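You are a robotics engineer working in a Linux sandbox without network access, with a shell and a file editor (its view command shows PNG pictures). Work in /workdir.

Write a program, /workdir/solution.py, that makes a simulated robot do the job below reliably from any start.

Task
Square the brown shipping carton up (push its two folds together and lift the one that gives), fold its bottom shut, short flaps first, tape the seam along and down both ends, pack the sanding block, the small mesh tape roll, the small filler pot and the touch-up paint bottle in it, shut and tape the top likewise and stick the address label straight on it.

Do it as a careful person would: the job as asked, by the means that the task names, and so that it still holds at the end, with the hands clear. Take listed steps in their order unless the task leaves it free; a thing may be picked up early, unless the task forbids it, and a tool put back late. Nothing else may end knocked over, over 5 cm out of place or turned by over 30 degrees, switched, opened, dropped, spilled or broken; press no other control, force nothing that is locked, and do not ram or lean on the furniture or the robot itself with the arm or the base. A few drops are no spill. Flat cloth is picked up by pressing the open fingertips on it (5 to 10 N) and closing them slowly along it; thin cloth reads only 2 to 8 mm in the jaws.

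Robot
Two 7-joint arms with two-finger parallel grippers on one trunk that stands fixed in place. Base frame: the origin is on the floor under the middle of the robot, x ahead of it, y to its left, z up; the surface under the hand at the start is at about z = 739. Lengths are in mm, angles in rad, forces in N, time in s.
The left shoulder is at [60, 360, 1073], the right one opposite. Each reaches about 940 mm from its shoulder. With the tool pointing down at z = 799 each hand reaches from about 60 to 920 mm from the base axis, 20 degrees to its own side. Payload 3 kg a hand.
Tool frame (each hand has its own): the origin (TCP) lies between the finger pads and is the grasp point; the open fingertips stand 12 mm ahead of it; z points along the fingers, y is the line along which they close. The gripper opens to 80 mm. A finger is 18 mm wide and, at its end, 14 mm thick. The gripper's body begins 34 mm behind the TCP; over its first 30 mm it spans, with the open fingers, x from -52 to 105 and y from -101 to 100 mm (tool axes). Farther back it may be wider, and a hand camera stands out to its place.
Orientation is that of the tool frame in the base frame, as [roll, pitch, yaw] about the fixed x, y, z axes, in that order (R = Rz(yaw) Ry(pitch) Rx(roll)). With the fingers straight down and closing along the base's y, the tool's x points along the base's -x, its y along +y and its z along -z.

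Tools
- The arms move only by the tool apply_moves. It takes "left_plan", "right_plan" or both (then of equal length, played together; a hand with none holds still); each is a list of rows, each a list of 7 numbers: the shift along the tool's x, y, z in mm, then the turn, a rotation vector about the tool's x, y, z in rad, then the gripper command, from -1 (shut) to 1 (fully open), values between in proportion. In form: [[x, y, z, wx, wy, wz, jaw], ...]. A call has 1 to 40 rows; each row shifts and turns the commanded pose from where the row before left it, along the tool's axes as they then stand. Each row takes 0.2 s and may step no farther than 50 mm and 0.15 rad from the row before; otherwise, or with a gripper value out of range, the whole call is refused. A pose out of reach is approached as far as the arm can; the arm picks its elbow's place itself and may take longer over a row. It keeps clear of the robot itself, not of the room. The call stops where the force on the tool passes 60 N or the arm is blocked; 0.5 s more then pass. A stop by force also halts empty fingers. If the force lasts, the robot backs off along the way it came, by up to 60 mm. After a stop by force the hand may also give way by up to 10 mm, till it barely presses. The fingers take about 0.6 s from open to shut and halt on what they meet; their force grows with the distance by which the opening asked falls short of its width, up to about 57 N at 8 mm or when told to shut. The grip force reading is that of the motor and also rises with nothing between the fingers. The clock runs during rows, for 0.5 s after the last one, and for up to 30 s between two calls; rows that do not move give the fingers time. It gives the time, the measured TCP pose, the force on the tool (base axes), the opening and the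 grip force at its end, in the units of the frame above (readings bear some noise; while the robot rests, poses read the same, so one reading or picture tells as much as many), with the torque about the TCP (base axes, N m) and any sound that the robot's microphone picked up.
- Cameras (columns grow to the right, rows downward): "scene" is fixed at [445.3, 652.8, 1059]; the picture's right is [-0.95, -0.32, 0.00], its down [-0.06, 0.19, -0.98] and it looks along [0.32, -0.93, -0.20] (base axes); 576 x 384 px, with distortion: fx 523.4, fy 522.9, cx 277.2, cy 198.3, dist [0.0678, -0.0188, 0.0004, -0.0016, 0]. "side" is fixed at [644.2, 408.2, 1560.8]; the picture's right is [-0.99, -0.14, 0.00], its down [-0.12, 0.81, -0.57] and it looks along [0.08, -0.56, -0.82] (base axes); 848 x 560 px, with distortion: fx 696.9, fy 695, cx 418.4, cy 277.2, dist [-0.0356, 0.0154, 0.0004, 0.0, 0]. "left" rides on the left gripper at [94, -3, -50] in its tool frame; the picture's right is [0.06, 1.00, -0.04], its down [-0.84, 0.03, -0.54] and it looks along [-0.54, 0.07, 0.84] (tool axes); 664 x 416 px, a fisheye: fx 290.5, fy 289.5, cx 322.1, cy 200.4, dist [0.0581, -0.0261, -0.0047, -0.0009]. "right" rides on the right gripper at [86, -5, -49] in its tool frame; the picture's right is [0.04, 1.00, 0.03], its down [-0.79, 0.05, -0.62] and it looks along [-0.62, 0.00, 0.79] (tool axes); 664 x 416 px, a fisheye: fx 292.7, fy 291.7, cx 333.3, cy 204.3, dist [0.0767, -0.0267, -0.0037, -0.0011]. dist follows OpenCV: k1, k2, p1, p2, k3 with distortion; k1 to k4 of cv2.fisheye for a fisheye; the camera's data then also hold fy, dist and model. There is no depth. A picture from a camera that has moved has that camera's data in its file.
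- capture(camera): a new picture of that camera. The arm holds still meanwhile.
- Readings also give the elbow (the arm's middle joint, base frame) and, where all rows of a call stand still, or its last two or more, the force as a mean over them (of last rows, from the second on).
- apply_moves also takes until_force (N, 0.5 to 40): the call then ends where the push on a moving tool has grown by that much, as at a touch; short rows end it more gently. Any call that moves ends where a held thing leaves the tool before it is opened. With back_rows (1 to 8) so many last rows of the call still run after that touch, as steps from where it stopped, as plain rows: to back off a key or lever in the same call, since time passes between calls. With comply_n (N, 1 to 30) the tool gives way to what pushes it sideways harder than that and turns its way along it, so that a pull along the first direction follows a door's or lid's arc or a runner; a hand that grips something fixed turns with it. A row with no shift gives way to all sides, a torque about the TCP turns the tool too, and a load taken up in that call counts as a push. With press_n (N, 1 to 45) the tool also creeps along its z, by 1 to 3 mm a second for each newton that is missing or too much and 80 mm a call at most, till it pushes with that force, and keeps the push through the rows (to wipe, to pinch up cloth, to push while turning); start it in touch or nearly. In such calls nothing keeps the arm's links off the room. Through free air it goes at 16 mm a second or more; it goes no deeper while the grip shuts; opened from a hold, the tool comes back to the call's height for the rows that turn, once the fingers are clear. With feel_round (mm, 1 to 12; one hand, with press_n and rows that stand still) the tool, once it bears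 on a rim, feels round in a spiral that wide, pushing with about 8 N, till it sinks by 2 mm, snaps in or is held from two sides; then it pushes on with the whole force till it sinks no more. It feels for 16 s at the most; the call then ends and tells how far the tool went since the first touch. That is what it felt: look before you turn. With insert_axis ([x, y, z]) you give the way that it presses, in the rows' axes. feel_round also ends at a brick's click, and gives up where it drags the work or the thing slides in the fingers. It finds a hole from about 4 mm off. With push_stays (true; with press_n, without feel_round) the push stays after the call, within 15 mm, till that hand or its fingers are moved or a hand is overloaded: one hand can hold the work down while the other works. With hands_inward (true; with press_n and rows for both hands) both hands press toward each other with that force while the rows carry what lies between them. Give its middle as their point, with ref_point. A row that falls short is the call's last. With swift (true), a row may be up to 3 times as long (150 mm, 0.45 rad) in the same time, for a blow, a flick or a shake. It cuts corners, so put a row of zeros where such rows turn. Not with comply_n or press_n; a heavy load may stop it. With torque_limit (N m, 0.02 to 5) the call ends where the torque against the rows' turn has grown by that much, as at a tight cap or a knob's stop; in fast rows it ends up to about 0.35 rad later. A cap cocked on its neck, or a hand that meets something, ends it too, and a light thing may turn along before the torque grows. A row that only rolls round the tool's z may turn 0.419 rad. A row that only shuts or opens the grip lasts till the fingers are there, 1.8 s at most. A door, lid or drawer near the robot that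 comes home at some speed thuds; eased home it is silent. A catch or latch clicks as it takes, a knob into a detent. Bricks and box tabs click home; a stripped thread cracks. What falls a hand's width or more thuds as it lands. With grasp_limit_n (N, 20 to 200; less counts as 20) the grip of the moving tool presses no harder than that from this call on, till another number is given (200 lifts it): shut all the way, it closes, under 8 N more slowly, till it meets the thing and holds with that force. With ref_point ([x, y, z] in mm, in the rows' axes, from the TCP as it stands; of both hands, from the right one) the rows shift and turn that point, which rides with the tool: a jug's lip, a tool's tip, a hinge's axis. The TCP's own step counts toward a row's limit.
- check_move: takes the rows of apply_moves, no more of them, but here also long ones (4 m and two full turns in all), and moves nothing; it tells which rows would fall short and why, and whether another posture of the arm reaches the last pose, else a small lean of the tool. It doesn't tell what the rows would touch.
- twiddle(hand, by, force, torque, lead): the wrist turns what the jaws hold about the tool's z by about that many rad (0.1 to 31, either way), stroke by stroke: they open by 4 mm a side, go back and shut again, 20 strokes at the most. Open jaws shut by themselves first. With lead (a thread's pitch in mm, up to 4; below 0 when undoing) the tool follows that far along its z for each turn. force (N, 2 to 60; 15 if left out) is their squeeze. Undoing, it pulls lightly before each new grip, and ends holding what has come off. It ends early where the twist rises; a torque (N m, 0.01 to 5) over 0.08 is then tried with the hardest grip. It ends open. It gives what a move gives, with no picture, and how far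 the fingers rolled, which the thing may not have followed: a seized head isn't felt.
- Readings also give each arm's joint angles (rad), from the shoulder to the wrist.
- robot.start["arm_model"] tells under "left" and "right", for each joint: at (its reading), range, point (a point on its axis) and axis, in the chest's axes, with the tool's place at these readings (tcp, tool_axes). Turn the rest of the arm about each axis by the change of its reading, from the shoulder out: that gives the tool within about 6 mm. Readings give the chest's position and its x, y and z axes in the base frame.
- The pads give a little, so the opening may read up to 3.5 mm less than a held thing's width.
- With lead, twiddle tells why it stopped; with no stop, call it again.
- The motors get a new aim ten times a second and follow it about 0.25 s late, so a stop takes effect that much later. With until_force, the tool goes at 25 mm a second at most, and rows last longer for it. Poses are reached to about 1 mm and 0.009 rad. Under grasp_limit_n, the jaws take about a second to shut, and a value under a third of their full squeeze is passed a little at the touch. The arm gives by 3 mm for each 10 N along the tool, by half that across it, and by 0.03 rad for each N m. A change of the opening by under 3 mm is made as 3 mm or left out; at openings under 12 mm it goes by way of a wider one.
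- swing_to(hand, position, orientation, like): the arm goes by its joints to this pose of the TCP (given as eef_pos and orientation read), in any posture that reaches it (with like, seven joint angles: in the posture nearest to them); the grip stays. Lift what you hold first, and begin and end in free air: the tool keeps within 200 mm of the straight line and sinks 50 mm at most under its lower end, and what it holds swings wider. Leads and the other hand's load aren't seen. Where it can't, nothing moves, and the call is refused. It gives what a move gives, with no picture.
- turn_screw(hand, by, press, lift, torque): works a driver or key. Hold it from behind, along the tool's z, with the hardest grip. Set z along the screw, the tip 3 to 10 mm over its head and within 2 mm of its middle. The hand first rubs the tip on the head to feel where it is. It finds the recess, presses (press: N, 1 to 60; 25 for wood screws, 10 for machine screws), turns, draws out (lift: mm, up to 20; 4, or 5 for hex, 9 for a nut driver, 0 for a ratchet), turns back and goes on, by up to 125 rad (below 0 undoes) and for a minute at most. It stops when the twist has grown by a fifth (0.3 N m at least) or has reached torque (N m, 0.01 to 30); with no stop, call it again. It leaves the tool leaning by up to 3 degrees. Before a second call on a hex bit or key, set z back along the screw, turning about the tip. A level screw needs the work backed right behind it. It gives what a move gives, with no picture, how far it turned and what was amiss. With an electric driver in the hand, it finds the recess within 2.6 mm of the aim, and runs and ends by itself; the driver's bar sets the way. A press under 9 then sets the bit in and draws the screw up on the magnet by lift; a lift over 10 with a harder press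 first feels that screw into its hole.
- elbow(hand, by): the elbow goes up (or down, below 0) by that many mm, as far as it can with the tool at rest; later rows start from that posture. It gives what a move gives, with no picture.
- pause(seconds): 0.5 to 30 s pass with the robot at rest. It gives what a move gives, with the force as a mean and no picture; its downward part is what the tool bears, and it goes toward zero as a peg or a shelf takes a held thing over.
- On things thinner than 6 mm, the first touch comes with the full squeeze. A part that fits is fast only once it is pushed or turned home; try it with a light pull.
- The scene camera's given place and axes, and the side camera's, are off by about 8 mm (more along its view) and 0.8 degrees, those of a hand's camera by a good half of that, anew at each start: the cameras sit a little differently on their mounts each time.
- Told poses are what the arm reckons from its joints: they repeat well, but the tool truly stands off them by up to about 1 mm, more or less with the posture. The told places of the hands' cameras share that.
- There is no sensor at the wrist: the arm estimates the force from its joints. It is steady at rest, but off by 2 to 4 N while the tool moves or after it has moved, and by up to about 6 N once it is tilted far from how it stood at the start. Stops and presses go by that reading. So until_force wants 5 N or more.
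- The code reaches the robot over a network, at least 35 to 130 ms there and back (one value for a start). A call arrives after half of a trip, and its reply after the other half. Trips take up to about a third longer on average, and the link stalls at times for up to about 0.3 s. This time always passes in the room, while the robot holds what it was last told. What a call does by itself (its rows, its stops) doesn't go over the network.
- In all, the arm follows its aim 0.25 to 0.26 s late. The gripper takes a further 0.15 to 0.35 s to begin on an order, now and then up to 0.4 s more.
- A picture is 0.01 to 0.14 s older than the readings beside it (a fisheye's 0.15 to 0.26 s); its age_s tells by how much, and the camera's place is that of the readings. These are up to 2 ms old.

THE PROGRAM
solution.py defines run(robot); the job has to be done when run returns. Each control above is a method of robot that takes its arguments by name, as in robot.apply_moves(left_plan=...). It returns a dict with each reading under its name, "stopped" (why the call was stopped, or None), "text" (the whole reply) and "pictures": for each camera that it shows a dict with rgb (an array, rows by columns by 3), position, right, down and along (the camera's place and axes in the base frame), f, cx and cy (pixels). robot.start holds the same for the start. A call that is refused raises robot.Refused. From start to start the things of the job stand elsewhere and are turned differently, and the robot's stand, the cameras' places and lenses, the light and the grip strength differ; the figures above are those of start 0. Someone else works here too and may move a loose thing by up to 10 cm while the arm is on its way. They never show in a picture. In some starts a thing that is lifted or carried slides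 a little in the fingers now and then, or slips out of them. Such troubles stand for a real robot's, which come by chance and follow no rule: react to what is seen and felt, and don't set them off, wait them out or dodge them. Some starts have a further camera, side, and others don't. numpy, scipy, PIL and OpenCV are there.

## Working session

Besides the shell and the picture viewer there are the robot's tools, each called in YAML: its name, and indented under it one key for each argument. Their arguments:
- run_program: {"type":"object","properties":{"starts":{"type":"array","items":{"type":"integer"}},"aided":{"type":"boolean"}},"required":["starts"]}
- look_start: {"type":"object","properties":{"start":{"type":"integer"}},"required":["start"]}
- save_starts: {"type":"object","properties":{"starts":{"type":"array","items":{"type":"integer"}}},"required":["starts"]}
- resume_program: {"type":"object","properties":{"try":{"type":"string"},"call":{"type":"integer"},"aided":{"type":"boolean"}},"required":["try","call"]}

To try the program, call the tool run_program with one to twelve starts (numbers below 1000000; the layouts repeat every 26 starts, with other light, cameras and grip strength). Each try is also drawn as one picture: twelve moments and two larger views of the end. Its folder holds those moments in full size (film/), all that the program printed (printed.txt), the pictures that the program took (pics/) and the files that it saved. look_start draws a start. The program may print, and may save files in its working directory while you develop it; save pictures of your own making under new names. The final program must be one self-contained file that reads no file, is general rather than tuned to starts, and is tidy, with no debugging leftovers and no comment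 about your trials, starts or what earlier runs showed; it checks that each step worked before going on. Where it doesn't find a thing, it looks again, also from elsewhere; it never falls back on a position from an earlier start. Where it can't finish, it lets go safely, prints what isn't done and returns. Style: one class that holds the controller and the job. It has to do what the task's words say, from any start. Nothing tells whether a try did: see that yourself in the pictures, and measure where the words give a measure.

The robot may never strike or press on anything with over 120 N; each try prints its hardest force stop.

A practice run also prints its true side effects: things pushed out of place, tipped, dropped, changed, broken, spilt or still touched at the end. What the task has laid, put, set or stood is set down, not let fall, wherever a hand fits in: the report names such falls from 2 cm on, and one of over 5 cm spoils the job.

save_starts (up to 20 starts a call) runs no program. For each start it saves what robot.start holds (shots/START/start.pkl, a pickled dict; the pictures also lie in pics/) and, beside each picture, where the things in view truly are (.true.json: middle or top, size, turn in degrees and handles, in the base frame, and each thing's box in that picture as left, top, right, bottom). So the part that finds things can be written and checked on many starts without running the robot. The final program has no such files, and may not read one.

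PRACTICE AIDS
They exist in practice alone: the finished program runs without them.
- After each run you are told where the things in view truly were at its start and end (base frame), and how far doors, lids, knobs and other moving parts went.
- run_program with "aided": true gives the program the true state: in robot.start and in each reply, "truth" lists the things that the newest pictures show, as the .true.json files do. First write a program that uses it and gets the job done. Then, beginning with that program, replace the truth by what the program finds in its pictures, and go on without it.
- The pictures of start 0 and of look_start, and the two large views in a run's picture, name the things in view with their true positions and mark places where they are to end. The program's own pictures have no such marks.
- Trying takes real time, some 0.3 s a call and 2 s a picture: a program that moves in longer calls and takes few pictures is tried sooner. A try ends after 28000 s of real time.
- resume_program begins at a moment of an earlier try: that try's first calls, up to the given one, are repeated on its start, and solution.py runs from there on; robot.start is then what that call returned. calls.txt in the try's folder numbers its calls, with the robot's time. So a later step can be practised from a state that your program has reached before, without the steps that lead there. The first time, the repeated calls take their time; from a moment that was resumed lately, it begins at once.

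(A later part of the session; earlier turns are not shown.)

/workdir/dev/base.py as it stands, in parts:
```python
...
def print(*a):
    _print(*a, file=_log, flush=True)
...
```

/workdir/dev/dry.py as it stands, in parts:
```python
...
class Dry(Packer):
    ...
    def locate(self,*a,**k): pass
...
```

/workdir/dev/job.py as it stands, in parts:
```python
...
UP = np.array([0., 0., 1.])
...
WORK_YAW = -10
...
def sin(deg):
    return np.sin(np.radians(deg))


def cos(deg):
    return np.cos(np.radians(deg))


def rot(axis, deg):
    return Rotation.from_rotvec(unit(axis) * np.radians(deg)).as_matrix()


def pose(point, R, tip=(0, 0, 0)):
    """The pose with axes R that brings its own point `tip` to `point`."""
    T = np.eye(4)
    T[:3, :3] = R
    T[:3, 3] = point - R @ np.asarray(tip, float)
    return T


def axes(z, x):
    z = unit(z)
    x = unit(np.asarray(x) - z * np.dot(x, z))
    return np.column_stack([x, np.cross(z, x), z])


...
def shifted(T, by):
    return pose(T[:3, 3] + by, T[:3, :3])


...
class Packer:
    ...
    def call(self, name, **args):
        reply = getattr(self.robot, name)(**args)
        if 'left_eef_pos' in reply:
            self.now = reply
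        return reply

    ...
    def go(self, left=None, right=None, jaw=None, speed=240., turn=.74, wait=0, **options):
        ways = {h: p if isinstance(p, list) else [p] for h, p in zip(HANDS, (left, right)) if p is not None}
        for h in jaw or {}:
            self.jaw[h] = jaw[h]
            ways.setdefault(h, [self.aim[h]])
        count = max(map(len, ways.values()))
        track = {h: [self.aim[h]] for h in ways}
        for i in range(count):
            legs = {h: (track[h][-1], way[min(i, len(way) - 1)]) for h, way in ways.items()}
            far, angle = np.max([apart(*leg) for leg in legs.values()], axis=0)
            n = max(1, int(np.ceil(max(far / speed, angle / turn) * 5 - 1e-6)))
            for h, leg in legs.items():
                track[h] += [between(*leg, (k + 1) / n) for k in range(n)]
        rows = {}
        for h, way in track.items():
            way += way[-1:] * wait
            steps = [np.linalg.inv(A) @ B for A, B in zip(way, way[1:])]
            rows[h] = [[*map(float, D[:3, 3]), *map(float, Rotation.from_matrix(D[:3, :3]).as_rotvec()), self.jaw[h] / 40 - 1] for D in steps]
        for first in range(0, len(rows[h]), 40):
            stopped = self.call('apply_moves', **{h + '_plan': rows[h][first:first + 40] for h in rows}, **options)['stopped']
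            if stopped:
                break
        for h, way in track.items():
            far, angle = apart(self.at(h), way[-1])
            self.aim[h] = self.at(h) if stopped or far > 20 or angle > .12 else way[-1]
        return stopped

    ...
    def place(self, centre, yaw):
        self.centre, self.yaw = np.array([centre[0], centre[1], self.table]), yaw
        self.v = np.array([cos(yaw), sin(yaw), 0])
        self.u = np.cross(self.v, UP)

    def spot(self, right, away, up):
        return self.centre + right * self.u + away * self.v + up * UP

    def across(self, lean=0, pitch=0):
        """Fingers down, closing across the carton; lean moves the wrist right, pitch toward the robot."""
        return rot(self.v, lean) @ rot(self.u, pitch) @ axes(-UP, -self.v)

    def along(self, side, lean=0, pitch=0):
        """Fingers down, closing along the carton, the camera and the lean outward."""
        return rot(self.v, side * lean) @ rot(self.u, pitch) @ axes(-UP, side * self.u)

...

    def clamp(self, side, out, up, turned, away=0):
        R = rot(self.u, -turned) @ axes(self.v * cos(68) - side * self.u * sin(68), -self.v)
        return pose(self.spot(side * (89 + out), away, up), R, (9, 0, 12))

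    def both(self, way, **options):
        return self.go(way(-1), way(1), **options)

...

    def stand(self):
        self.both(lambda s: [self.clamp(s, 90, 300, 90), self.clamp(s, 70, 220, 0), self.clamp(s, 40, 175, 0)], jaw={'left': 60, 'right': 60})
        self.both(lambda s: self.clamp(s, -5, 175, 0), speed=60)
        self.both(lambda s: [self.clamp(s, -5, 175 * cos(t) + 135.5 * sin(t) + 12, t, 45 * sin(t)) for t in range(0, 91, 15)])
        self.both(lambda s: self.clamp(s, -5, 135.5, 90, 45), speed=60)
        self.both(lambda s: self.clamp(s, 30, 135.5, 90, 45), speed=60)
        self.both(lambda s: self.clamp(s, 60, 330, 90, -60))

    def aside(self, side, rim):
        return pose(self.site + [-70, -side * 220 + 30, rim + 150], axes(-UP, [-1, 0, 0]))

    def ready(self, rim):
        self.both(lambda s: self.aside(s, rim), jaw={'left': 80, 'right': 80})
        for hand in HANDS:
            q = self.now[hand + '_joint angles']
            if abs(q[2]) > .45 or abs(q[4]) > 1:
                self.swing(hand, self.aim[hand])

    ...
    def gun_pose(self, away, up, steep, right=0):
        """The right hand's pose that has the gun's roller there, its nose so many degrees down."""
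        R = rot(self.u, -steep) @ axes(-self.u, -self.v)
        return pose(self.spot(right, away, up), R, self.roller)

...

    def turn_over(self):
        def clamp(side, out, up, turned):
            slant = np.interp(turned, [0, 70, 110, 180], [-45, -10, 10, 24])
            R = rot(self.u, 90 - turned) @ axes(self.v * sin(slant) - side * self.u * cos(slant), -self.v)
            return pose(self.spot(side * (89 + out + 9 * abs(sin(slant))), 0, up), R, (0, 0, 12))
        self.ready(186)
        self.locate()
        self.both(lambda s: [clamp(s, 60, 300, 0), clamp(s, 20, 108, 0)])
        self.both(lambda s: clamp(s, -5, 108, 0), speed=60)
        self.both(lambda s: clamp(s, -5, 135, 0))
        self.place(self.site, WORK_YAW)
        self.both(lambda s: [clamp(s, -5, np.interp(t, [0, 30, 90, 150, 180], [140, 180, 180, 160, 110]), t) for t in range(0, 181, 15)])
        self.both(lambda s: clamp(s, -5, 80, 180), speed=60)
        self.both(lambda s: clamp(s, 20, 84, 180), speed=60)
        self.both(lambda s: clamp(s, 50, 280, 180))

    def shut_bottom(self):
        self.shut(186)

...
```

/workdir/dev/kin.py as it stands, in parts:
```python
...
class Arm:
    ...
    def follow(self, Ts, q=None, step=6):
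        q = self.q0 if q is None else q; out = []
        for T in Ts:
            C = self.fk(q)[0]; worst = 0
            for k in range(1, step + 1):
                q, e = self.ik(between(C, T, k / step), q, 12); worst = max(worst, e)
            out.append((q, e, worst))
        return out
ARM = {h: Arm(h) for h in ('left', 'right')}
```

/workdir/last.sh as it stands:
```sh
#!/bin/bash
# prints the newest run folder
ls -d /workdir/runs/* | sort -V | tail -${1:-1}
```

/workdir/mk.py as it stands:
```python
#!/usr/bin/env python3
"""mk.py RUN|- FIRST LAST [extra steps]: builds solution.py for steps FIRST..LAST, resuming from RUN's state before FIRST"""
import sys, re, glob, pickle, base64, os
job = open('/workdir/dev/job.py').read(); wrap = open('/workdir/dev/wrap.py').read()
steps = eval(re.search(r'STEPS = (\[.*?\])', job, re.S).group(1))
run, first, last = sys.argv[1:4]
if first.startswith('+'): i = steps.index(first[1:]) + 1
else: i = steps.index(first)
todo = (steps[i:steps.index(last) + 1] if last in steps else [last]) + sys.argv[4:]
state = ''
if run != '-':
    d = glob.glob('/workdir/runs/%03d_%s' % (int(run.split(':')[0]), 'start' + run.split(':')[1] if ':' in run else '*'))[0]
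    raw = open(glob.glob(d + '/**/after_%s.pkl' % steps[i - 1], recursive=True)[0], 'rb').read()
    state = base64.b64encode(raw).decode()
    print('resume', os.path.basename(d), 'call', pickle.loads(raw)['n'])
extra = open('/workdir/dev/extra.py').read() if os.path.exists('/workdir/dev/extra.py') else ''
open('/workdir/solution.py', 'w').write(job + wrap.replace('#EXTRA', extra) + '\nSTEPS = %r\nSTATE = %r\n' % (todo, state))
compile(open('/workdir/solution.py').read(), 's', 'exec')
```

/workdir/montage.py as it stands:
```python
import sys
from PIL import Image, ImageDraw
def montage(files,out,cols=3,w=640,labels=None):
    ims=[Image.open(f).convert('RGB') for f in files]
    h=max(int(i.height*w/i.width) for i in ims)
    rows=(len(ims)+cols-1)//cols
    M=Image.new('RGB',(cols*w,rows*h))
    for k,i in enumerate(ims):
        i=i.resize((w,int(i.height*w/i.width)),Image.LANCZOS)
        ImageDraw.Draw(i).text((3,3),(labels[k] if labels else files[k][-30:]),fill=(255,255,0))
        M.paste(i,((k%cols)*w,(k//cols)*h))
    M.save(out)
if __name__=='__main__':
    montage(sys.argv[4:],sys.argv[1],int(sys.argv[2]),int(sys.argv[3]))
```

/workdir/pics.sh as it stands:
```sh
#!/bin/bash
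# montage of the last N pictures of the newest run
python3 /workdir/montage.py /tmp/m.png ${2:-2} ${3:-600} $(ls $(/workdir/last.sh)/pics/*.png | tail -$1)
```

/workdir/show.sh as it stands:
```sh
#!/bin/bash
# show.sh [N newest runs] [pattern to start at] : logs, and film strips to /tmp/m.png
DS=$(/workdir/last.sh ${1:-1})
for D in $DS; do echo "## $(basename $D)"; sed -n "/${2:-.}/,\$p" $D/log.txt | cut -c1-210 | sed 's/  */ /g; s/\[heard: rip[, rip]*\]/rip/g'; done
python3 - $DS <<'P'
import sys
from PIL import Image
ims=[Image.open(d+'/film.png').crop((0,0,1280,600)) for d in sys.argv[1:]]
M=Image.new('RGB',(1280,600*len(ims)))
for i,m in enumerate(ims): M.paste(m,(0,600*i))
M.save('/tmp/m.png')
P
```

resume_program:
  try: "033_start11"
  call: 71
  aided: true

```text
start 11: the program ran to its end; ended at 228 s after 35 calls; force stops 0; side effects: the hand isn't clear of owner carton; picture: runs/038_start11/film.png
truly, at the start (base frame, mm): brown shipping carton middle [745.0, -183.0, 748.0], turned -131.0 degrees; sanding block middle [701.0, 80.0, 764.0], turned 71.0 degrees; brown shipping carton inside top [711.0, -154.0, 835.0], turned -131.0 degrees; small mesh tape roll middle [849.0, 84.0, 775.0], turned 29.0 degrees; small filler pot middle [739.0, 137.0, 778.0], turned -75.0 degrees; touch-up paint bottle middle [822.0, 8.0, 785.0], turned 43.0 degrees; address label middle [867.0, -390.0, 821.0], turned -104.0 degrees; brown shipping carton back bottom flap middle [563.0, -250.0, 758.0], turned to 0.0 degrees (shut 90.0, open 0.0); brown shipping carton right bottom flap middle [542.0, -279.0, 751.0], turned to -0.0 degrees (shut 90.0, open 0.0); brown shipping carton back wall middle [633.0, -311.0, 758.0], turned to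 178.0 degrees (shut 90.0, open 0.0); touch-up goods board middle [777.0, 78.0, 752.0], turned -122.0 degrees; brown shipping carton front bottom flap middle [674.0, -121.0, 748.0], turned to 0.0 degrees (shut 90.0, open 0.0); brown shipping carton back top flap middle [704.0, -373.0, 758.0], turned to 0.0 degrees (shut 90.0, open 0.0); brown shipping carton left bottom flap middle [700.0, -97.0, 755.0], turned to 0.0 degrees (shut 90.0, open 0.0); brown shipping carton left wall middle [768.0, -157.0, 755.0], turned to 2.0 degrees (shut 90.0, open 0.0)
truly, at the end (base frame, mm): brown shipping carton middle [716.0, -58.0, 883.0], turned 177.0 degrees; sanding block middle [702.0, 81.0, 764.0], turned 72.0 degrees; brown shipping carton inside top [712.0, -145.0, 927.0], turned 177.0 degrees; small mesh tape roll middle [851.0, 88.0, 775.0], turned 30.0 degrees; small filler pot middle [739.0, 139.0, 778.0], turned -74.0 degrees; touch-up paint bottle middle [825.0, 11.0, 785.0], turned 44.0 degrees; address label middle [867.0, -390.0, 821.0], turned -104.0 degrees; brown shipping carton back wall middle [701.0, -231.0, 883.0], turned to 92.3 degrees (shut 90.0, open 0.0); brown shipping carton front bottom flap middle [714.0, -101.0, 933.0], turned to 90.0 degrees (shut 90.0, open 0.0); brown shipping carton back bottom flap middle [703.0, -188.0, 933.0], turned to 90.0 degrees (shut 90.0, open 0.0); brown shipping carton front top flap middle [716.0, -58.0, 789.0], turned to 0.3 degrees (shut 90.0, open 0.0); brown shipping carton back top flap middle [701.0, -230.0, 789.0], turned to 0.9 degrees (shut 90.0, open 0.0); brown shipping carton left bottom flap middle [787.0, -147.0, 930.0], turned to 89.7 degrees (shut 90.0, open 0.0); brown shipping carton left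 wall middle [830.0, -151.0, 883.0], turned to 87.7 degrees (shut 90.0, open 0.0); brown shipping carton right wall middle [587.0, -139.0, 883.0], turned to 87.7 degrees (shut 90.0, open 0.0); touch-up goods board middle [778.0, 80.0, 752.0], turned -121.0 degrees
truly, parts that move: brown shipping carton back bottom flap turns from 90 (shut) to 0 (open) degrees: 0 at the start, 0 to 90.1 on the way, 90 at the end; brown shipping carton right bottom flap turns from 90 (shut) to 0 (open) degrees: -0 at the start, -0 to 89.8 on the way, 89.7 at the end; brown shipping carton back wall turns from 90 (shut) to 0 (open) degrees: 178 at the start, 92.2 to 178 on the way, 92.3 at the end; brown shipping carton front bottom flap turns from 90 (shut) to 0 (open) degrees: 0 at the start, 0 to 90.1 on the way, 90 at the end; brown shipping carton back top flap turns from 90 (shut) to 0 (open) degrees: 0 at the start, 0 to 1.1 on the way, 0.9 at the end; brown shipping carton left bottom flap turns from 90 (shut) to 0 (open) degrees: 0 at the start, 0 to 89.8 on the way, 89.7 at the end; brown shipping carton left wall turns from 90 (shut) to 0 (open) degrees: 2 at the start, 2 to 87.8 on the way, 87.7 at the end; brown shipping carton front top flap turns from 90 (shut) to 0 (open) degrees: 0.9 at the start, 0.2 to 1 on the way, 0.3 at the end
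```

```bash
cd /workdir && ./show.sh 1 | cut -c1-120
```

```text
## 038_start11
== x2 t=163
72 ready:253 L 0,1,0 R 1,-1,0 | c=-14,22,136 y13 th88 b:90/90/90/90 t:/1/1/1 
73 x2:516 L 2,0,2 R 0,-1,1 | c=0,0,136 y0 th88 b:90/90/90/90 t://1/1 
(0, -14, 0) c=0,1,150 y0 th88 ('-10,-1,0', '-8,-5,33') ('9,1,0', '-29,-51,5')
(0, -17, 0) c=0,1,150 y0 th88 ('-10,0,0', '20,-30,42') ('12,1,-1', '-22,-50,13')
(0, -20, 0) c=0,0,136 y0 th88 ('-10,0,0', '-4,-30,28') ('10,2,0', '-53,-36,4')
(90, -26, 0) c=-1,-1,136 y0 th8 ('1,0,2', '-39,-40,29') ('-1,3,0', '-21,56,-11')
(90, 26, 0) c=4,2,150 y0 th88 ('-17,1,-2', '58,-1,20') ('18,1,-1', '-39,43,49')
(90, 32, 0) c=4,1,150 y0 th88 ('-19,1,-1', '48,2,24') ('19,0,0', '-30,38,46')
(90, 42, 0) c=6,-2,150 y-1 th8 ('-26,-1,-2', '50,281,24') ('27,0,0', '-3,299,42')
(180, 14, 0) c=4,0,150 y0 th88 ('-16,1,0', '-10,20,42') ('17,0,0', '41,36,-6')
(180, 17, 0) c=4,0,150 y0 tilt8 ('-16,0,1', '-13,3,38') ('17,2,-2', '57,50,-11')
(180, 20, 0) c=3,-2,136 y0 th88 ('-15,1,0', '-19,15,42') ('16,0,-1', '49,42,-5')
(180, 26, 0) c=3,-2,136 y0 th88 ('-16,1,1', '-12,1,43') ('15,1,-1', '63,36,-18')
```

```bash
cd /workdir
cat dev/dry.py; cat dev/kin.py | head -80; grep -h -o "\[[^]]*\(reach\|short\)[^]]*\]" runs/*/log.txt | cut -c1-170 | sort | uniq | head
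```

```text
"""dry.py FIRST LAST starts...: kinematic dry run; prints reach misses, arm clearance, joint margins"""
import sys; sys.path.insert(0,'/workdir/dev')
import numpy as np, pickle, importlib
import kin, body, cam
import job
from job import *
RAD=np.array([60,60,48,55,50,48,34,20,10])
GUN={1:(560,-600,60),2:(704,-545,-19),3:(700,-400,0),4:(800,-500,25),5:(700,-470,20),6:(700,-500,0),7:(790,-480,70),11:(650,-580,-35),12:(780,-340,-10)}
EDGE = {0: (515, -8), 1: (490, -9), 2: (535, -3), 3: (550, -5), 4: (540, 0), 5: (540, -5), 6: (520, -5), 7: (580, 5), 8: (505, -5), 9: (510, -8), 10: (540, -3), 11: (548, -5), 12: (545, 0)}
class Dry(Packer):
    def __init__(self,s):
        S=pickle.load(open(f'/workdir/shots/{s}/start.pkl','rb'))
        self.T=cam.truth(s); self.s=s
        self.q={h:np.array(S[h+'_joint angles']) for h in HANDS}
        self.aim={h:kin.ARM[h].fk(self.q[h])[0] for h in HANDS}; self.home=dict(self.aim); self.model=S['arm_model']
        self.jaw={h:80 for h in HANDS}; self.now={'text':'rip snap'}; self.out={}; self.quiet=True
    def at(self,h): return self.aim[h]
    def gap(self,h): return 55
    def note(self,k,val,worse):
        f=sys._getframe(2)
        while f.f_code.co_name in ('both','<lambda>','go','call','swing','move','rest'): f=f.f_back
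        key=('%s:%d'%(f.f_code.co_name,f.f_lineno),k)
        self.out[key]=worse(self.out.get(key,val),val)
    def call(self,name,**a):
        if self.quiet: return {'stopped':None}
        if name=='swing_to':
            h=a['hand']; T=pose(np.array(a['position']),Rotation.from_euler('xyz',a['orientation']).as_matrix())
            self.q[h],e,_=kin.ARM[h].follow([T],np.array(a['like']))[0]
            if e>4: self.note(h[0]+'swing',e,max)
        if name=='apply_moves':
            plans={h:a[h+'_plan'] for h in HANDS if h+'_plan' in a}
            if not hasattr(self,'cur'): self.cur=dict(self.aim)
            for i in range(len(list(plans.values())[0])):
                for h,p in plans.items():
                    r=p[i]; self.cur[h]=self.cur[h]@pose(np.array(r[:3]),Rotation.from_rotvec(r[3:6]).as_matrix())
                    q,e=kin.ARM[h].ik(self.cur[h],self.q[h],8)
                    if e>3: q,e=kin.ARM[h].ik(self.cur[h],q,20)
                    self.q[h]=q
                    if e>4: self.note(h[0]+'MISS',e,max)
                    if q[3]<.75: self.note(h[0]+'q4',100*q[3],min)
                    if q[5]<-.1: self.note(h[0]+'q6',100*q[5],min)
                D=body.dists(self.q['left'],self.q['right'],self.jaw)-RAD[:,None]-RAD[None]
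                if D.min()<15: k=D.argmin(); self.note(body.NAMES[k//9]+'-'+body.NAMES[k%9],D.min(),min)
        return {'stopped':None}
    def go(self,*a,**k):
        self.cur=dict(self.aim); self.at=lambda h:self.want.get(h,self.aim[h])
        P=dict(zip(HANDS,a)); P.update({h:k[h] for h in HANDS if h in k})
        self.want={h:(p[-1] if isinstance(p,list) else p) for h,p in P.items() if p is not None}
        self.last=self.aim['right'][:3,3]; r=Packer.go(self,*a,**k); self.now.update({h+'_joint angles':self.q[h] for h in HANDS}); return r
    def survey(self):
        C=self.T['C']; self.table=C['foot_top_z'][0]+.5
        self.place(C['centre'],C['yaw']+90); self.place(self.spot(85,0,0),self.yaw)
        x, a = EDGE[self.s]
        self.edge, self.inward = np.array([x, -150, 0]), np.array([cos(a), sin(a), 0])
        self.find_goods()
        self.gun = self.find_gun()

    def find_goods(self):
        self.goods = {}
        for n, k in (('block', 'sanding block'), ('roll', 'small mesh tape roll'), ('pot', 'small filler pot'), ('bottle', 'touch-up paint bottle')):
            t = self.T[k]
            self.goods[n] = Thing(place=np.array([*t['centre'][:2], t['foot_top_z'][1]]), width=t['size'][0], height=t['size'][2], yaw=t['yaw'])
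    def find_blank(self): self.moved=self.aim['right'][:3,3]*0+self.last-self.centre; self.place(self.last,self.yaw)

    def locate(self,*a,**k): pass
    def find_gun(self):
        g=self.T.get('red tape gun') or {'centre':[*GUN[self.s][:2],self.table+29],'yaw':GUN[self.s][2]}
        return np.array(g['centre'],float),np.array([cos(g['yaw']),sin(g['yaw']),0])
def one(s):
    d=Dry(s); S=d.STEPS
    for k,n in enumerate(S[:S.index(sys.argv[2])+1]):
        if n==sys.argv[1]:
            d.quiet=False
            for h in HANDS: d.q[h]=kin.ARM[h].follow([d.aim[h]],d.q[h],10)[0][0]
        getattr(d,n)()
    by={}
    for (l,k),v in d.out.items(): by.setdefault(l,[]).append('%s %d'%(k,v))
    return '%2d %s '%(s,(*d.site[:2].round().tolist(),d.hook,*getattr(d,'moved',np.zeros(2))[:2].round().tolist()))+'; '.join(l+' '+','.join(v) for l,v in by.items())
if __name__=='__main__':
    from multiprocessing import Pool
    print('\n'.join(Pool(2).map(one,[int(a) for a in sys.argv[3:]] or range(13))))
import numpy as np, pickle
from scipy.spatial.transform import Rotation as Rot
np.set_printoptions(precision=2, suppress=True, linewidth=200)
UP = np.array([0., 0., 1.])
def unit(v):
    v = np.asarray(v, float); return v / np.linalg.norm(v)
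def rot(axis, deg): return Rot.from_rotvec(unit(axis) * np.radians(deg)).as_matrix()
def pose(p, R):
    T = np.eye(4); T[:3, :3] = R; T[:3, 3] = p; return T
def axes(z, x):
    z = unit(z); x = np.asarray(x, float); x = unit(x - z * (x @ z)); return np.column_stack([x, np.cross(z, x), z])
def between(A, B, s):
    w = Rot.from_matrix(A[:3, :3].T @ B[:3, :3]).as_rotvec()
    return pose(A[:3, 3] * (1 - s) + B[:3, 3] * s, A[:3, :3] @ Rot.from_rotvec(w * s).as_matrix())
S = pickle.load(open('/workdir/shots/0/start.pkl', 'rb'))
class Arm:
    def __init__(self, h):
        m = S['arm_model'][h]; c = np.array([0, 0, 1073.])
        self.q0 = np.array(m['at']); self.lim = np.array(m['range']); self.p = np.array(m['point']) + c
        self.a = np.array([unit(a) for a in m['axis']])
        self.T0 = pose(np.array(m['tcp']) + c, Rot.from_matrix(np.array(m['tool_axes']).T).as_matrix())
        self.K = [np.array([[0, -a[2], a[1]], [a[2], 0, -a[0]], [-a[1], a[0], 0]]) for a in self.a]
        self.K2 = [k @ k for k in self.K]
    def fk(self, q):
        R = np.eye(3); t = np.zeros(3); P = np.zeros((7, 3)); A = np.zeros((7, 3)); I = np.eye(3)
        for i in range(7):
            P[i] = R @ self.p[i] + t; A[i] = R @ self.a[i]; d = q[i] - self.q0[i]
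            R = R @ (I + np.sin(d) * self.K[i] + (1 - np.cos(d)) * self.K2[i]); t = P[i] - R @ self.p[i]
        return pose(t, R) @ self.T0, P, A
    def ik(self, T, q, n=30, null=.05):
        q = np.array(q, float); mid = self.lim.mean(1); half = (self.lim[:, 1] - self.lim[:, 0]) / 2
        for it in range(n):
            C, P, A = self.fk(q)
            e = np.r_[(T[:3, 3] - C[:3, 3]) / 300, Rot.from_matrix(T[:3, :3] @ C[:3, :3].T).as_rotvec()]
            J = np.r_[np.cross(A, C[:3, 3] - P).T / 300, A.T]
            Ji = J.T @ np.linalg.inv(J @ J.T + 2e-3 * np.eye(6))
            g = -((q - mid) / half) ** 7 * 3; g[2] -= .15 * q[2]
            dq = Ji @ e + (np.eye(7) - Ji @ J) @ g * null * (it < n - 5)
            q = np.clip(q + dq * min(1, .3 / (abs(dq).max() + 1e-9)), self.lim[:, 0], self.lim[:, 1]); q[3] = max(q[3], .5)
        C, P, A = self.fk(q)
        return q, np.linalg.norm(T[:3, 3] - C[:3, 3]) + 300 * Rot.from_matrix(T[:3, :3] @ C[:3, :3].T).magnitude()
    def follow(self, Ts, q=None, step=6):
        q = self.q0 if q is None else q; out = []
        for T in Ts:
            C = self.fk(q)[0]; worst = 0
            for k in range(1, step + 1):
                q, e = self.ik(between(C, T, k / step), q, 12); worst = max(worst, e)
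            out.append((q, e, worst))
        return out
ARM = {h: Arm(h) for h in ('left', 'right')}
```

```bash
cd /workdir && grep -h -i "reach\|fell short\|as far as" runs/*/log.txt | cut -c1-420 | sort | uniq | head -5; cat > /tmp/k.py <<'E'
import sys; sys.path.insert(0,'/workdir/dev')
from kin import *
from job import sin,cos
print(ARM['left'].lim.T, ARM['right'].lim.T)
for c,yaw in (((650,-140),-10),((630,-200),-10),((670,-100),-10)):
  v=np.array([cos(yaw),sin(yaw),0]); u=np.cross(v,UP)
  for h,side in (('left',-1),('right',1)):
    def clamp(turned,up):
        R=rot(v,-side*12)@rot(u,90-turned)@axes(-side*u,-v)
        return pose(np.array([*c,740+up])+side*101*u,R)
    q=ARM[h].follow([clamp(90,300),clamp(90,175)])[-1][0]
    print(c,h,[(t,round(o[0][6],1),round(o[0][5],1),round(o[1])) for t,o in zip((90,135,180,225,270),ARM[h].follow([clamp(t,175) for t in (90,135,180,225,270)],q))])
E
OMP_NUM_THREADS=1 python3 /tmp/k.py | sed 's/np.float64//g'
```

```text
      left hand out of reach, approached as far as the arm can: row 1 (row 1: the arm would meet the other arm; short by 19.0 mm and 0.0 rad) left joints allow a turn about the tool's z of: [0.175, 0.0] 
      left hand out of reach, approached as far as the arm can: row 12 (row 12: the arm would meet the other arm; short by 3.0 mm and 0.017 rad) left joints allow a turn about the tool's z of: [3.84, -2.094] right joints allow a turn about the tool's z of: [3.142, -2.967]  
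      left hand out of reach, approached as far as the arm can: row 5 (row 5: the arm is stretched; short by 4.0 mm and 0.017 rad) left joints allow a turn about the tool's z of: [2.443, -3.316] 
[[-2.86 -1.73 -2.86  0.1  -2.86 -0.58 -3.65]
 [ 2.86  1.73  2.86  3.04  2.86  3.12  2.08]] [[-2.86 -1.73 -2.86  0.1  -2.86 -0.58 -3.65]
 [ 2.86  1.73  2.86  3.04  2.86  3.12  2.08]]
(650, -140) left [(90, (-0.8), (1.3), 0), (135, (0.0), (1.3), 0), (180, (0.8), (1.3), 0), (225, (1.6), (1.3), 0), (270, (2.1), (1.3), 88)]
(650, -140) right [(90, (-1.0), (1.4), 0), (135, (-0.2), (1.4), 0), (180, (0.6), (1.4), 0), (225, (1.4), (1.4), 0), (270, (2.1), (1.4), 20)]
(630, -200) left [(90, (-0.8), (1.2), 0), (135, (0.0), (1.2), 0), (180, (0.8), (1.2), 0), (225, (1.6), (1.2), 0), (270, (2.1), (1.2), 91)]
(630, -200) right [(90, (-1.0), (1.5), 0), (135, (-0.2), (1.5), 0), (180, (0.5), (1.5), 0), (225, (1.3), (1.5), 0), (270, (2.1), (1.5), 12)]
(670, -100) left [(90, (-0.8), (1.3), 0), (135, (0.0), (1.3), 0), (180, (0.8), (1.3), 0), (225, (1.6), (1.3), 0), (270, (2.1), (1.4), 91)]
(670, -100) right [(90, (-1.0), (1.3), 0), (135, (-0.2), (1.3), 0), (180, (0.6), (1.3), 0), (225, (1.4), (1.3), 0), (270, (2.1), (1.3), 28)]
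```

```bash
cd /workdir && for r in 028 029; do grep -h "roller" runs/${r}_*/log.txt | tail -12 | sed 's/ b:.*gun/ gun/; s/  */ /g; s/\[heard: rip[, rip]*\]/rip/g' | cut -c1-150; echo; done; grep -n -A22 "def tape" runs/029_*/solution.py | tail -12
```

```text
66 x1:383 L -1,-2,-1 R 0,1,2 | c=0,0,136 yaw0 tilt90 th88 gun -41,17,0 gap22.1 roller 0,60,199 tq0.16 
67 x1:383 L 0,-2,0 R 1,3,5 | c=0,0,136 yaw0 tilt90 th88 gun -41,17,0 gap22.1 roller 0,31,199 tq0.18 
68 x1:383 L 1,-1,-2 R -1,3,-1 | c=0,0,136 yaw0 tilt90 th88 gun -42,17,0 gap21.9 roller -1,1,199 tq0.52 
69 x1:383 L 0,-1,-1 R 0,2,0 | c=0,0,136 yaw0 tilt90 th88 gun -42,17,0 gap21.9 roller 0,-58,200 tq0.42 

66 x1:384 L 1,-2,-1 R -1,2,-2 | c=0,0,136 yaw0 tilt90 th88 gun -43,18,0 gap21.9 roller 0,-58,200 tq0.42 rip
67 x1:385 L 1,-7,14 R -2,2,0 | c=0,-1,136 yaw0 tilt90 th88 gun -43,18,0 gap21.9 roller 0,-59,199 tq0.41 
68 x1:386 L 1,-8,14 R -1,1,-5 | c=0,0,136 yaw0 tilt90 th88 gun -42,18,0 gap21.9 roller 0,-119,199 tq0.28 rip
69 x1:387 L 2,-3,13 R 1,-6,-1 | c=0,1,136 yaw0 tilt90 th88 gun -42,18,0 gap21.9 roller -2,-132,190 tq0.29 
70 x1:389 L 1,1,13 R -1,-2,-6 | c=0,2,136 yaw1 tilt90 th88 gun -42,18,0 gap22.1 roller 0,-134,163 tq-0.45 rip
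71 x1:389 L 2,1,13 R -1,-2,-5 | c=0,2,136 yaw1 tilt90 th88 gun -42,18,0 gap22.1 roller -1,-134,143 tq-0.77 
72 x1:389 L 2,2,13 R 0,-2,-6 | c=0,2,136 yaw1 tilt90 th88 gun -43,18,0 gap22.1 roller 0,-135,123 tq-0.77 
74 x1:392 L 2,1,13 R 0,-1,-7 | c=0,2,136 yaw1 tilt90 th88 gun -42,17,0 gap22.1 roller 0,-134,124 tq-0.63 
75 x1:392 L 2,1,13 R 0,-2,-7 | c=0,2,136 yaw0 tilt90 th88 gun -42,18,-1 gap22.1 roller -1,-134,124 tq-0.69 
76 x1:392 L 1,5,12 R 1,-10,-3 | c=-1,2,136 yaw1 tilt90 th88 gun -43,17,0 gap22.1 roller -1,-139,126 tq-0.94 [heard: snap]
77 x1:392 L 0,6,11 R 0,-17,6 | c=-2,4,136 yaw2 tilt90 th88 gun -42,16,-1 gap22.3 roller -3,-146,130 tq-1.10 
78 x1:392 L 1,7,11 R -1,-12,17 | c=-2,5,136 yaw2 tilt90 th88 gun -42,12,-1 gap23.7 roller -7,-149,136 tq-1.04 MISS right -4,-6,10 0.02 q [-1.8 0.1 2.2

288-STRICT = True
289-KNOWN = ('C', 'sanding', 'small', 'touch-up', 'address label', 'red tape gun')
290-class Dev(Packer):
291-    def __init__(self, robot):
292-        super().__init__(robot)
293-        self.n, self.T, self.heard = 0, {}, ''
294-        if STATE: self.__dict__.update(pickle.loads(base64.b64decode(STATE)))
295-        self.take(robot.start)
296-
297-    def take(self, r):
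298-        for t in r.get('truth') or []:
299-            t['n'] = self.n
```

```bash
cd /workdir && python3 - <<'E'
import re
s=open('dev/job.py').read()
a=s.index("    def clamp(self, side"); b=s.index("    def both(")
s=s[:a]+'''    def tip(self, depth, height, grip, roll, slant):
        """Takes the carton between both hands and gives it a quarter turn, its near side going up."""
        def clamp(side, out, turned, lift=0):
            turn = rot(self.u, -turned)
            middle = self.spot(0, 0, (height * cos(turned) + depth * sin(turned)) / 2 + lift)
            R = rot(self.u, -turned - roll) @ axes(self.v * sin(slant) - side * self.u * cos(slant), -self.v)
            return pose(middle + turn @ (side * (89 + out) * self.u + grip[0] * self.v + grip[1] * UP), R, (9, 0, 12))
        self.both(lambda s: [clamp(s, 70, 90 - roll, 120), clamp(s, 60, 0, 45), clamp(s, 40, 0)], jaw={'left': 0, 'right': 80})
        self.both(lambda s: clamp(s, -8, 0), speed=60)
        self.both(lambda s: clamp(s, -8, 0, 25))
        self.place(self.site, WORK_YAW)
        self.both(lambda s: [clamp(s, -8, t, 25) for t in range(0, 91, 15)])
        self.both(lambda s: [clamp(s, -8, 90, -2), clamp(s, 25, 90)], speed=60)
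        self.both(lambda s: [clamp(s, 60, 90, 30), clamp(s, 70, 90 - roll, 170)])

'''+s[b:]
a=s.index("    def stand(self"); b=s.index("    def aside(")
s=s[:a]+'''    def stand(self):
        self.tip(271, 248, (-9, 51), 0, 13)

'''+s[b:]
a=s.index("    def turn_over(self"); b=s.index("    def shut_bottom(")
s=s[:a]+'''    def turn_over(self):
        self.ready(186)
        self.locate()
        self.tip(248, 188, (-52, 58), 60, 4)
        self.tip(188, 248, (-30, 51), 0, 13)

'''+s[b:]
s=s.replace("if stopped or far > 20 or angle > .12 else","if stopped or far > 20 or angle > .12 or h + ' hand out of reach' in self.now['text'] else")
open('dev/job.py','w').write(s)
E
cat > dev/extra.py <<'E'

    def x2(self):
        self.ready(103)
        self.go(right=pose(self.spot(0, -250, 150), self.across(0, 15)))
        self.call('capture', camera='right'); self.call('capture', camera='side')
        self.go(right=[pose(self.spot(0, -250, 300), self.across(0, 15)), pose(self.spot(60, 130, 260), rot(UP, 70) @ self.along(1))])
        self.call('capture', camera='right'); self.call('capture', camera='scene')
E
./mk.py 33:11 turn_over turn_over x2; OMP_NUM_THREADS=1 python3 dev/dry.py steer turn_over 0 1 2 7 11 12
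```

```text
resume 033_start11 call 71
 0 (634.0, -148.0, -15.0, -22.0, 0.0) tape:357 rMISS 25
 1 (606.0, -180.0, -15.0, 3.0, 15.0) fold_short:292 palm-wrist 9; tape:351 rMISS 11; tape:356 rMISS 32; tape:357 rMISS 104
 2 (631.0, -212.0, -15.0, 0.0, 0.0) fold_short:292 palm-wrist 1; tape:357 rMISS 10
 7 (672.0, -102.0, -15.0, 0.0, 0.0) tape:342 rq4 50,rMISS 72
11 (643.0, -141.0, -35.0, -34.0, -17.0) 
12 (649.0, -108.0, -15.0, 0.0, 0.0) 
```

resume_program:
  try: "033_start11"
  call: 71
  aided: true

```text
start 11: the program ran to its end; ended at 205 s after 20 calls; force stops 0; side effects: none; picture: runs/039_start11/film.png
truly, at the start (base frame, mm): brown shipping carton middle [745.0, -183.0, 748.0], turned -131.0 degrees; sanding block middle [701.0, 80.0, 764.0], turned 71.0 degrees; brown shipping carton inside top [711.0, -154.0, 835.0], turned -131.0 degrees; small mesh tape roll middle [849.0, 84.0, 775.0], turned 29.0 degrees; small filler pot middle [739.0, 137.0, 778.0], turned -75.0 degrees; touch-up paint bottle middle [822.0, 8.0, 785.0], turned 43.0 degrees; address label middle [867.0, -390.0, 821.0], turned -104.0 degrees; brown shipping carton back bottom flap middle [563.0, -250.0, 758.0], turned to 0.0 degrees (shut 90.0, open 0.0); brown shipping carton right bottom flap middle [542.0, -279.0, 751.0], turned to -0.0 degrees (shut 90.0, open 0.0); brown shipping carton back wall middle [633.0, -311.0, 758.0], turned to 178.0 degrees (shut 90.0, open 0.0); touch-up goods board middle [777.0, 78.0, 752.0], turned -122.0 degrees; brown shipping carton front bottom flap middle [674.0, -121.0, 748.0], turned to 0.0 degrees (shut 90.0, open 0.0); brown shipping carton back top flap middle [704.0, -373.0, 758.0], turned to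 0.0 degrees (shut 90.0, open 0.0); brown shipping carton left bottom flap middle [700.0, -97.0, 755.0], turned to 0.0 degrees (shut 90.0, open 0.0); brown shipping carton left wall middle [768.0, -157.0, 755.0], turned to 2.0 degrees (shut 90.0, open 0.0)
truly, at the end (base frame, mm): brown shipping carton middle [660.0, -53.0, 799.0], turned -12.0 degrees; sanding block middle [702.0, 81.0, 764.0], turned 72.0 degrees; small mesh tape roll middle [851.0, 88.0, 775.0], turned 30.0 degrees; small filler pot middle [739.0, 139.0, 778.0], turned -74.0 degrees; touch-up paint bottle middle [825.0, 11.0, 785.0], turned 44.0 degrees; address label middle [867.0, -390.0, 821.0], turned -104.0 degrees; brown shipping carton right top flap middle [763.0, -163.0, 889.0], turned to 1.1 degrees (shut 90.0, open 0.0); brown shipping carton back top flap middle [630.0, -223.0, 893.0], turned to 1.1 degrees (shut 90.0, open 0.0); brown shipping carton front top flap middle [660.0, -54.0, 893.0], turned to 1.2 degrees (shut 90.0, open 0.0); brown shipping carton right wall middle [764.0, -164.0, 799.0], turned to 87.8 degrees (shut 90.0, open 0.0); brown shipping carton back wall middle [630.0, -224.0, 799.0], turned to 92.2 degrees (shut 90.0, open 0.0); brown shipping carton left top flap middle [526.0, -113.0, 889.0], turned to 0.1 degrees (shut 90.0, open 0.0); brown shipping carton right bottom flap middle [722.0, -156.0, 752.0], turned to 89.7 degrees (shut 90.0, open 0.0); brown shipping carton back bottom flap middle [639.0, -182.0, 748.0], turned to 90.0 degrees (shut 90.0, open 0.0); brown shipping carton left wall middle [526.0, -113.0, 799.0], turned to 87.8 degrees (shut 90.0, open 0.0); brown shipping carton front bottom flap middle [651.0, -95.0, 748.0], turned to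 90.0 degrees (shut 90.0, open 0.0)
truly, parts that move: brown shipping carton back bottom flap turns from 90 (shut) to 0 (open) degrees: 0 at the start, 0 to 90.1 on the way, 90 at the end; brown shipping carton right bottom flap turns from 90 (shut) to 0 (open) degrees: -0 at the start, -0 to 89.8 on the way, 89.7 at the end; brown shipping carton back wall turns from 90 (shut) to 0 (open) degrees: 178 at the start, 92.2 to 178 on the way, 92.2 at the end; brown shipping carton front bottom flap turns from 90 (shut) to 0 (open) degrees: 0 at the start, 0 to 90.1 on the way, 90 at the end; brown shipping carton back top flap turns from 90 (shut) to 0 (open) degrees: 0 at the start, 0 to 7.4 on the way, 1.1 at the end; brown shipping carton left bottom flap turns from 90 (shut) to 0 (open) degrees: 0 at the start, 0 to 89.8 on the way, 89.7 at the end; brown shipping carton left wall turns from 90 (shut) to 0 (open) degrees: 2 at the start, 2 to 87.8 on the way, 87.8 at the end; brown shipping carton front top flap turns from 90 (shut) to 0 (open) degrees: 0.9 at the start, 0.7 to 7.6 on the way, 1.2 at the end
```

```bash
cd /workdir && ./show.sh 1 | cut -c1-160; ./pics.sh 4 2 600
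```

```text
## 039_start11
== turn_over t=163
72 ready:259 L 0,1,0 R 0,-1,-1 | c=-14,22,136 y13 th88 b:90/90/90/90 t:/1/1/1 
73 tip:221 L 1,2,2 R 0,1,3 | c=0,0,136 y0 th88 b:90/90/90/90 t:/1/1/1 
74 tip:222 L -13,-3,4 R 13,1,3 | c=0,1,136 y0 th88 b:90/90/90/90 t:/1/1/1 
75 tip:223 L -12,0,0 R 13,0,1 | c=-1,2,160 y0 tilt89 th88 b:90/90/90/90 t:/1/1/1 
76 tip:225 L -12,1,0 R 13,0,0 | c=-3,45,150 y4 tilt91 th88 b:90/90/90/90 t:/1/1/1 
77 tip:226 L 2,0,1 R -2,1,1 | c=-3,43,124 y-1 tilt92 th88 b:90/90/90/90 t:/1/1/1 
78 tip:227 L 2,0,2 R -1,1,0 | c=-3,43,124 y-1 tilt92 th88 b:90/90/90/90 t:/1/1/1 
79 tip:221 L 0,0,2 R 0,0,0 | c=-3,43,124 y-1 tilt92 th88 b:90/90/90/90 t:0/1/1/1 
80 tip:222 L -10,0,4 R 9,-1,2 | c=-2,45,124 y-1 tilt92 th88 b:90/90/90/90 t:0/1/8/7 
81 tip:223 L -8,1,-2 R 7,-1,3 | c=-1,45,146 y13 tilt91 th88 b:90/90/90/90 t:0/1/8/7 
82 tip:225 L -7,-2,1 R 8,3,0 | c=-3,3,74 y-2 tilt91 th88 b:90/90/90/90 t:0/1/8/7 
83 tip:226 L 2,1,1 R -2,1,0 | c=-3,2,52 y-2 th88 b:90/90/90/90 t:/1/1/1 
84 tip:227 L 1,0,3 R -2,1,1 | c=-3,2,52 y-2 th88 b:/90/90/90 t:0/1/1/1 
== x2 t=194
85 ready:259 L 0,1,0 R -1,-1,-2 | c=-3,2,52 y-2 th88 b:90///90 t:0/1/1/1 
86 x2:506 L 1,1,1 R 1,-1,-2 | c=-3,2,52 y-2 th88 b:90//90/90 t:0/1/1/1 
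89 x2:508 L 1,1,0 R 0,-1,-1 | c=-3,2,52 y-2 th88 b:/90/90/90 t:0/1/1/1 
```

View /tmp/m.png

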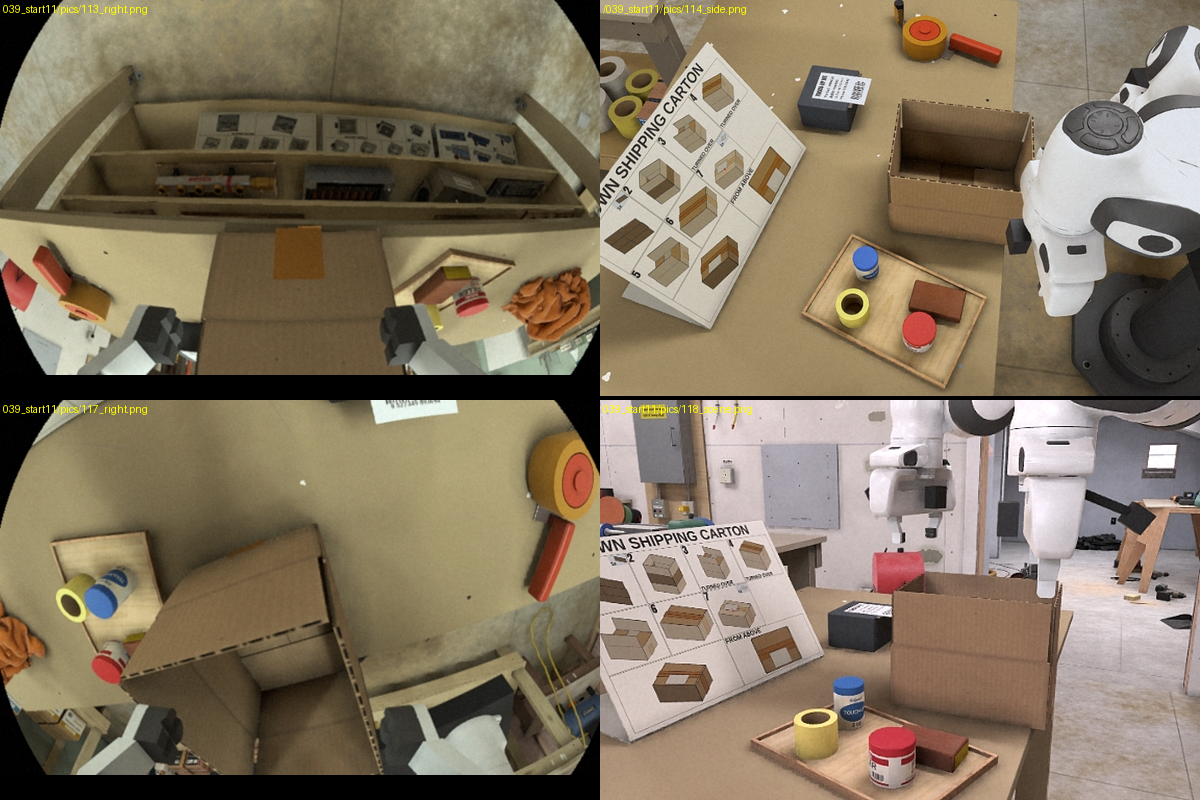

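```bash
cd /workdir && sed -i 's/self.tip(188, 248, (-30, 51), 0, 13)/self.tip(188, 248, (-22, 51), 0, 14)/' dev/job.py
cat > dev/extra.py <<'E'

    def lay(self, rim):
        def steady(up):
            return pose(self.spot(-60, 0, rim + up), self.along(-1, 25), (9, 0, 12))
        self.locate()
        go = lambda *a, **k: Packer.go(self, *a, **k)
        go(right=[self.gun_pose(120, rim + 100, 45, 150), self.gun_pose(160, rim + 60, 80), self.gun_pose(152, rim - 62, 80)])
        way = [self.gun_pose(128, rim - 62, 80), self.gun_pose(130, rim - 5, 80)]
        way += [self.gun_pose(124 + 8 * cos(t), rim + 2 + 8 * sin(t), 80) for t in (0, 30, 60, 90)]
        go(right=way + [self.gun_pose(80, rim + 11, 80)], speed=50)
        go(left=[shifted(self.aim['left'], 20 * UP), shifted(steady(20), -60 * self.u)])
        go(right=[self.gun_pose(30, rim + 11, 70), self.gun_pose(-70, rim + 10, 42)], speed=80)
        go(left=steady(20))
        go(left=steady(-5), speed=60)

    def x1(self):
        self.lay(186)

    def view_near(self, rim):
        self.go([shifted(self.aim['left'], 40 * UP), shifted(self.aim['left'], 120 * UP - 150 * self.u)], [shifted(self.aim['right'], 100 * self.u), self.gun_pose(-175, rim + 40, 45, 200), self.gun_pose(0, rim + 100, 20, 300)])
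        self.go(left=[pose(self.spot(0, -230, rim + 150), self.across(0, 10)), pose(self.spot(0, -230, rim + 50), self.across(0, 10))])
        self.call('capture', camera='left')

    def x2(self):
        rim = 186
        way = [self.gun_pose(-122 - 8 * sin(t), rim + 2 + 8 * cos(t), 33) for t in (0, 30, 60, 90)]
        self.go(right=way + [self.gun_pose(-131, rim - 62, 33)], speed=50)
        for steep in range(43, 63, 3):
            self.go(right=[self.gun_pose(-131, rim - 62, t) for t in range(steep - 5 * (steep == 43), steep + 1, 5)], speed=80)
            if 'snap' in self.now['text']:
                break
        self.call('capture', camera='scene'); self.call('capture', camera='right')
        self.go(right=self.gun_pose(-175, rim - 62, steep), speed=80)
        self.call('capture', camera='right')
        self.view_near(rim)
E
./mk.py 33:11 tape_bottom x1 x2
```

```text
resume 033_start11 call 51
```

resume_program:
  try: "033_start11"
  call: 51
  aided: true

```text
start 11: the program ran to its end; ended at 155 s after 17 calls; force stops 0; side effects: owner gun is still touched; picture: runs/040_start11/film.png
truly, at the start (base frame, mm): brown shipping carton middle [745.0, -183.0, 748.0], turned -131.0 degrees; sanding block middle [701.0, 80.0, 764.0], turned 71.0 degrees; brown shipping carton inside top [711.0, -154.0, 835.0], turned -131.0 degrees; small mesh tape roll middle [849.0, 84.0, 775.0], turned 29.0 degrees; small filler pot middle [739.0, 137.0, 778.0], turned -75.0 degrees; touch-up paint bottle middle [822.0, 8.0, 785.0], turned 43.0 degrees; address label middle [867.0, -390.0, 821.0], turned -104.0 degrees; brown shipping carton back bottom flap middle [563.0, -250.0, 758.0], turned to 0.0 degrees (shut 90.0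, open 0.0); brown shipping carton right bottom flap middle [542.0, -279.0, 751.0], turned to -0.0 degrees (shut 90.0, open 0.0); brown shipping carton back wall middle [633.0, -311.0, 758.0], turned to 178.0 degrees (shut 90.0, open 0.0); touch-up goods board middle [777.0, 78.0, 752.0], turned -122.0 degrees; brown shipping carton front bottom flap middle [674.0, -121.0, 748.0], turned to 0.0 degrees (shut 90.0, open 0.0); brown shipping carton back top flap middle [704.0, -373.0, 758.0], turned to 0.0 degrees (shut 90.0, open 0.0); brown shipping carton left bottom flap middle [700.0, -97.0, 755.0], turned to 0.0 degrees (shut 90.0, open 0.0); brown shipping carton left wall middle [768.0, -157.0, 755.0], turned to 2.0 degrees (shut 90.0, open 0.0)
truly, at the end (base frame, mm): brown shipping carton middle [712.0, -65.0, 883.0], turned 165.0 degrees; sanding block middle [701.0, 80.0, 764.0], turned 71.0 degrees; brown shipping carton inside top [690.0, -148.0, 927.0], turned 165.0 degrees; small mesh tape roll middle [849.0, 84.0, 775.0], turned 29.0 degrees; small filler pot middle [739.0, 137.0, 778.0], turned -75.0 degrees; touch-up paint bottle middle [822.0, 8.0, 785.0], turned 43.0 degrees; address label middle [867.0, -390.0, 821.0], turned -104.0 degrees; red tape gun middle [492.0, -405.0, 1129.0], turned -16.0 degrees; brown shipping carton right wall middle [569.0, -117.0, 883.0], turned to 87.7 degrees (shut 90.0, open 0.0); brown shipping carton right bottom flap middle [610.0, -129.0, 930.0], turned to 89.8 degrees (shut 90.0, open 0.0); brown shipping carton right top flap middle [570.0, -117.0, 793.0], turned to 1.1 degrees (shut 90.0, open 0.0); brown shipping carton back bottom flap middle [672.0, -189.0, 933.0], turned to 90.1 degrees (shut 90.0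, open 0.0); brown shipping carton front bottom flap middle [701.0, -106.0, 933.0], turned to 90.1 degrees (shut 90.0, open 0.0); brown shipping carton back wall middle [661.0, -231.0, 883.0], turned to 92.3 degrees (shut 90.0, open 0.0); brown shipping carton back top flap middle [661.0, -230.0, 789.0], turned to 1.3 degrees (shut 90.0, open 0.0); brown shipping carton left bottom flap middle [763.0, -166.0, 930.0], turned to 89.8 degrees (shut 90.0, open 0.0)
truly, parts that move: brown shipping carton back bottom flap turns from 90 (shut) to 0 (open) degrees: 0 at the start, -1.4 to 90.1 on the way, 90.1 at the end; brown shipping carton right bottom flap turns from 90 (shut) to 0 (open) degrees: -0 at the start, -0 to 92.2 on the way, 89.8 at the end; brown shipping carton back wall turns from 90 (shut) to 0 (open) degrees: 178 at the start, 90.1 to 178 on the way, 92.3 at the end; brown shipping carton front bottom flap turns from 90 (shut) to 0 (open) degrees: 0 at the start, -8.1 to 90.1 on the way, 90.1 at the end; brown shipping carton back top flap turns from 90 (shut) to 0 (open) degrees: 0 at the start, 0 to 2.3 on the way, 1.3 at the end; brown shipping carton left bottom flap turns from 90 (shut) to 0 (open) degrees: 0 at the start, 0 to 94.4 on the way, 89.8 at the end; brown shipping carton left wall turns from 90 (shut) to 0 (open) degrees: 2 at the start, 2 to 89.9 on the way, 87.7 at the end; brown shipping carton front top flap turns from 90 (shut) to 0 (open) degrees: 0 at the start, -0.3 to 2.1 on the way, 0.1 at the end
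```

```bash
cd /workdir && ./show.sh 1 | sed 's/ th88.*gun/ gun/' | cut -c1-160; ./pics.sh 4 2 640
```

```text
## 040_start11
== x1 t=121
== x2 t=139
58 x2:529 L 0,4,13 R 0,-2,-1 | c=-1,2,136 y1 gun -42,18,0 roller -1,-134,121 rip rip rip
59 x2:531 L 0,4,12 R -2,-2,-2 | c=-1,2,136 y1 gun -41,17,0 roller 0,-133,121 
60 x2:531 L 0,4,13 R 0,-3,-3 | c=-1,2,136 y1 gun -41,17,0 roller 0,-134,122 
61 x2:531 L 0,4,13 R 0,-2,-1 | c=-1,2,136 y1 gun -42,18,0 roller 1,-134,122 [heard: snap]
64 x2:535 L 0,3,12 R 0,1,-4 | c=-1,2,136 y1 gun -42,17,0 roller 0,-175,122 
66 view_near:522 L 1,1,1 R -1,1,-4 | c=-1,1,136 y1 gun -42,18,0 roller 300,0,285 
67 view_near:523 L 1,0,0 R -1,2,-2 | c=-1,1,136 y1 gun -42,18,0 roller 299,0,286 
```

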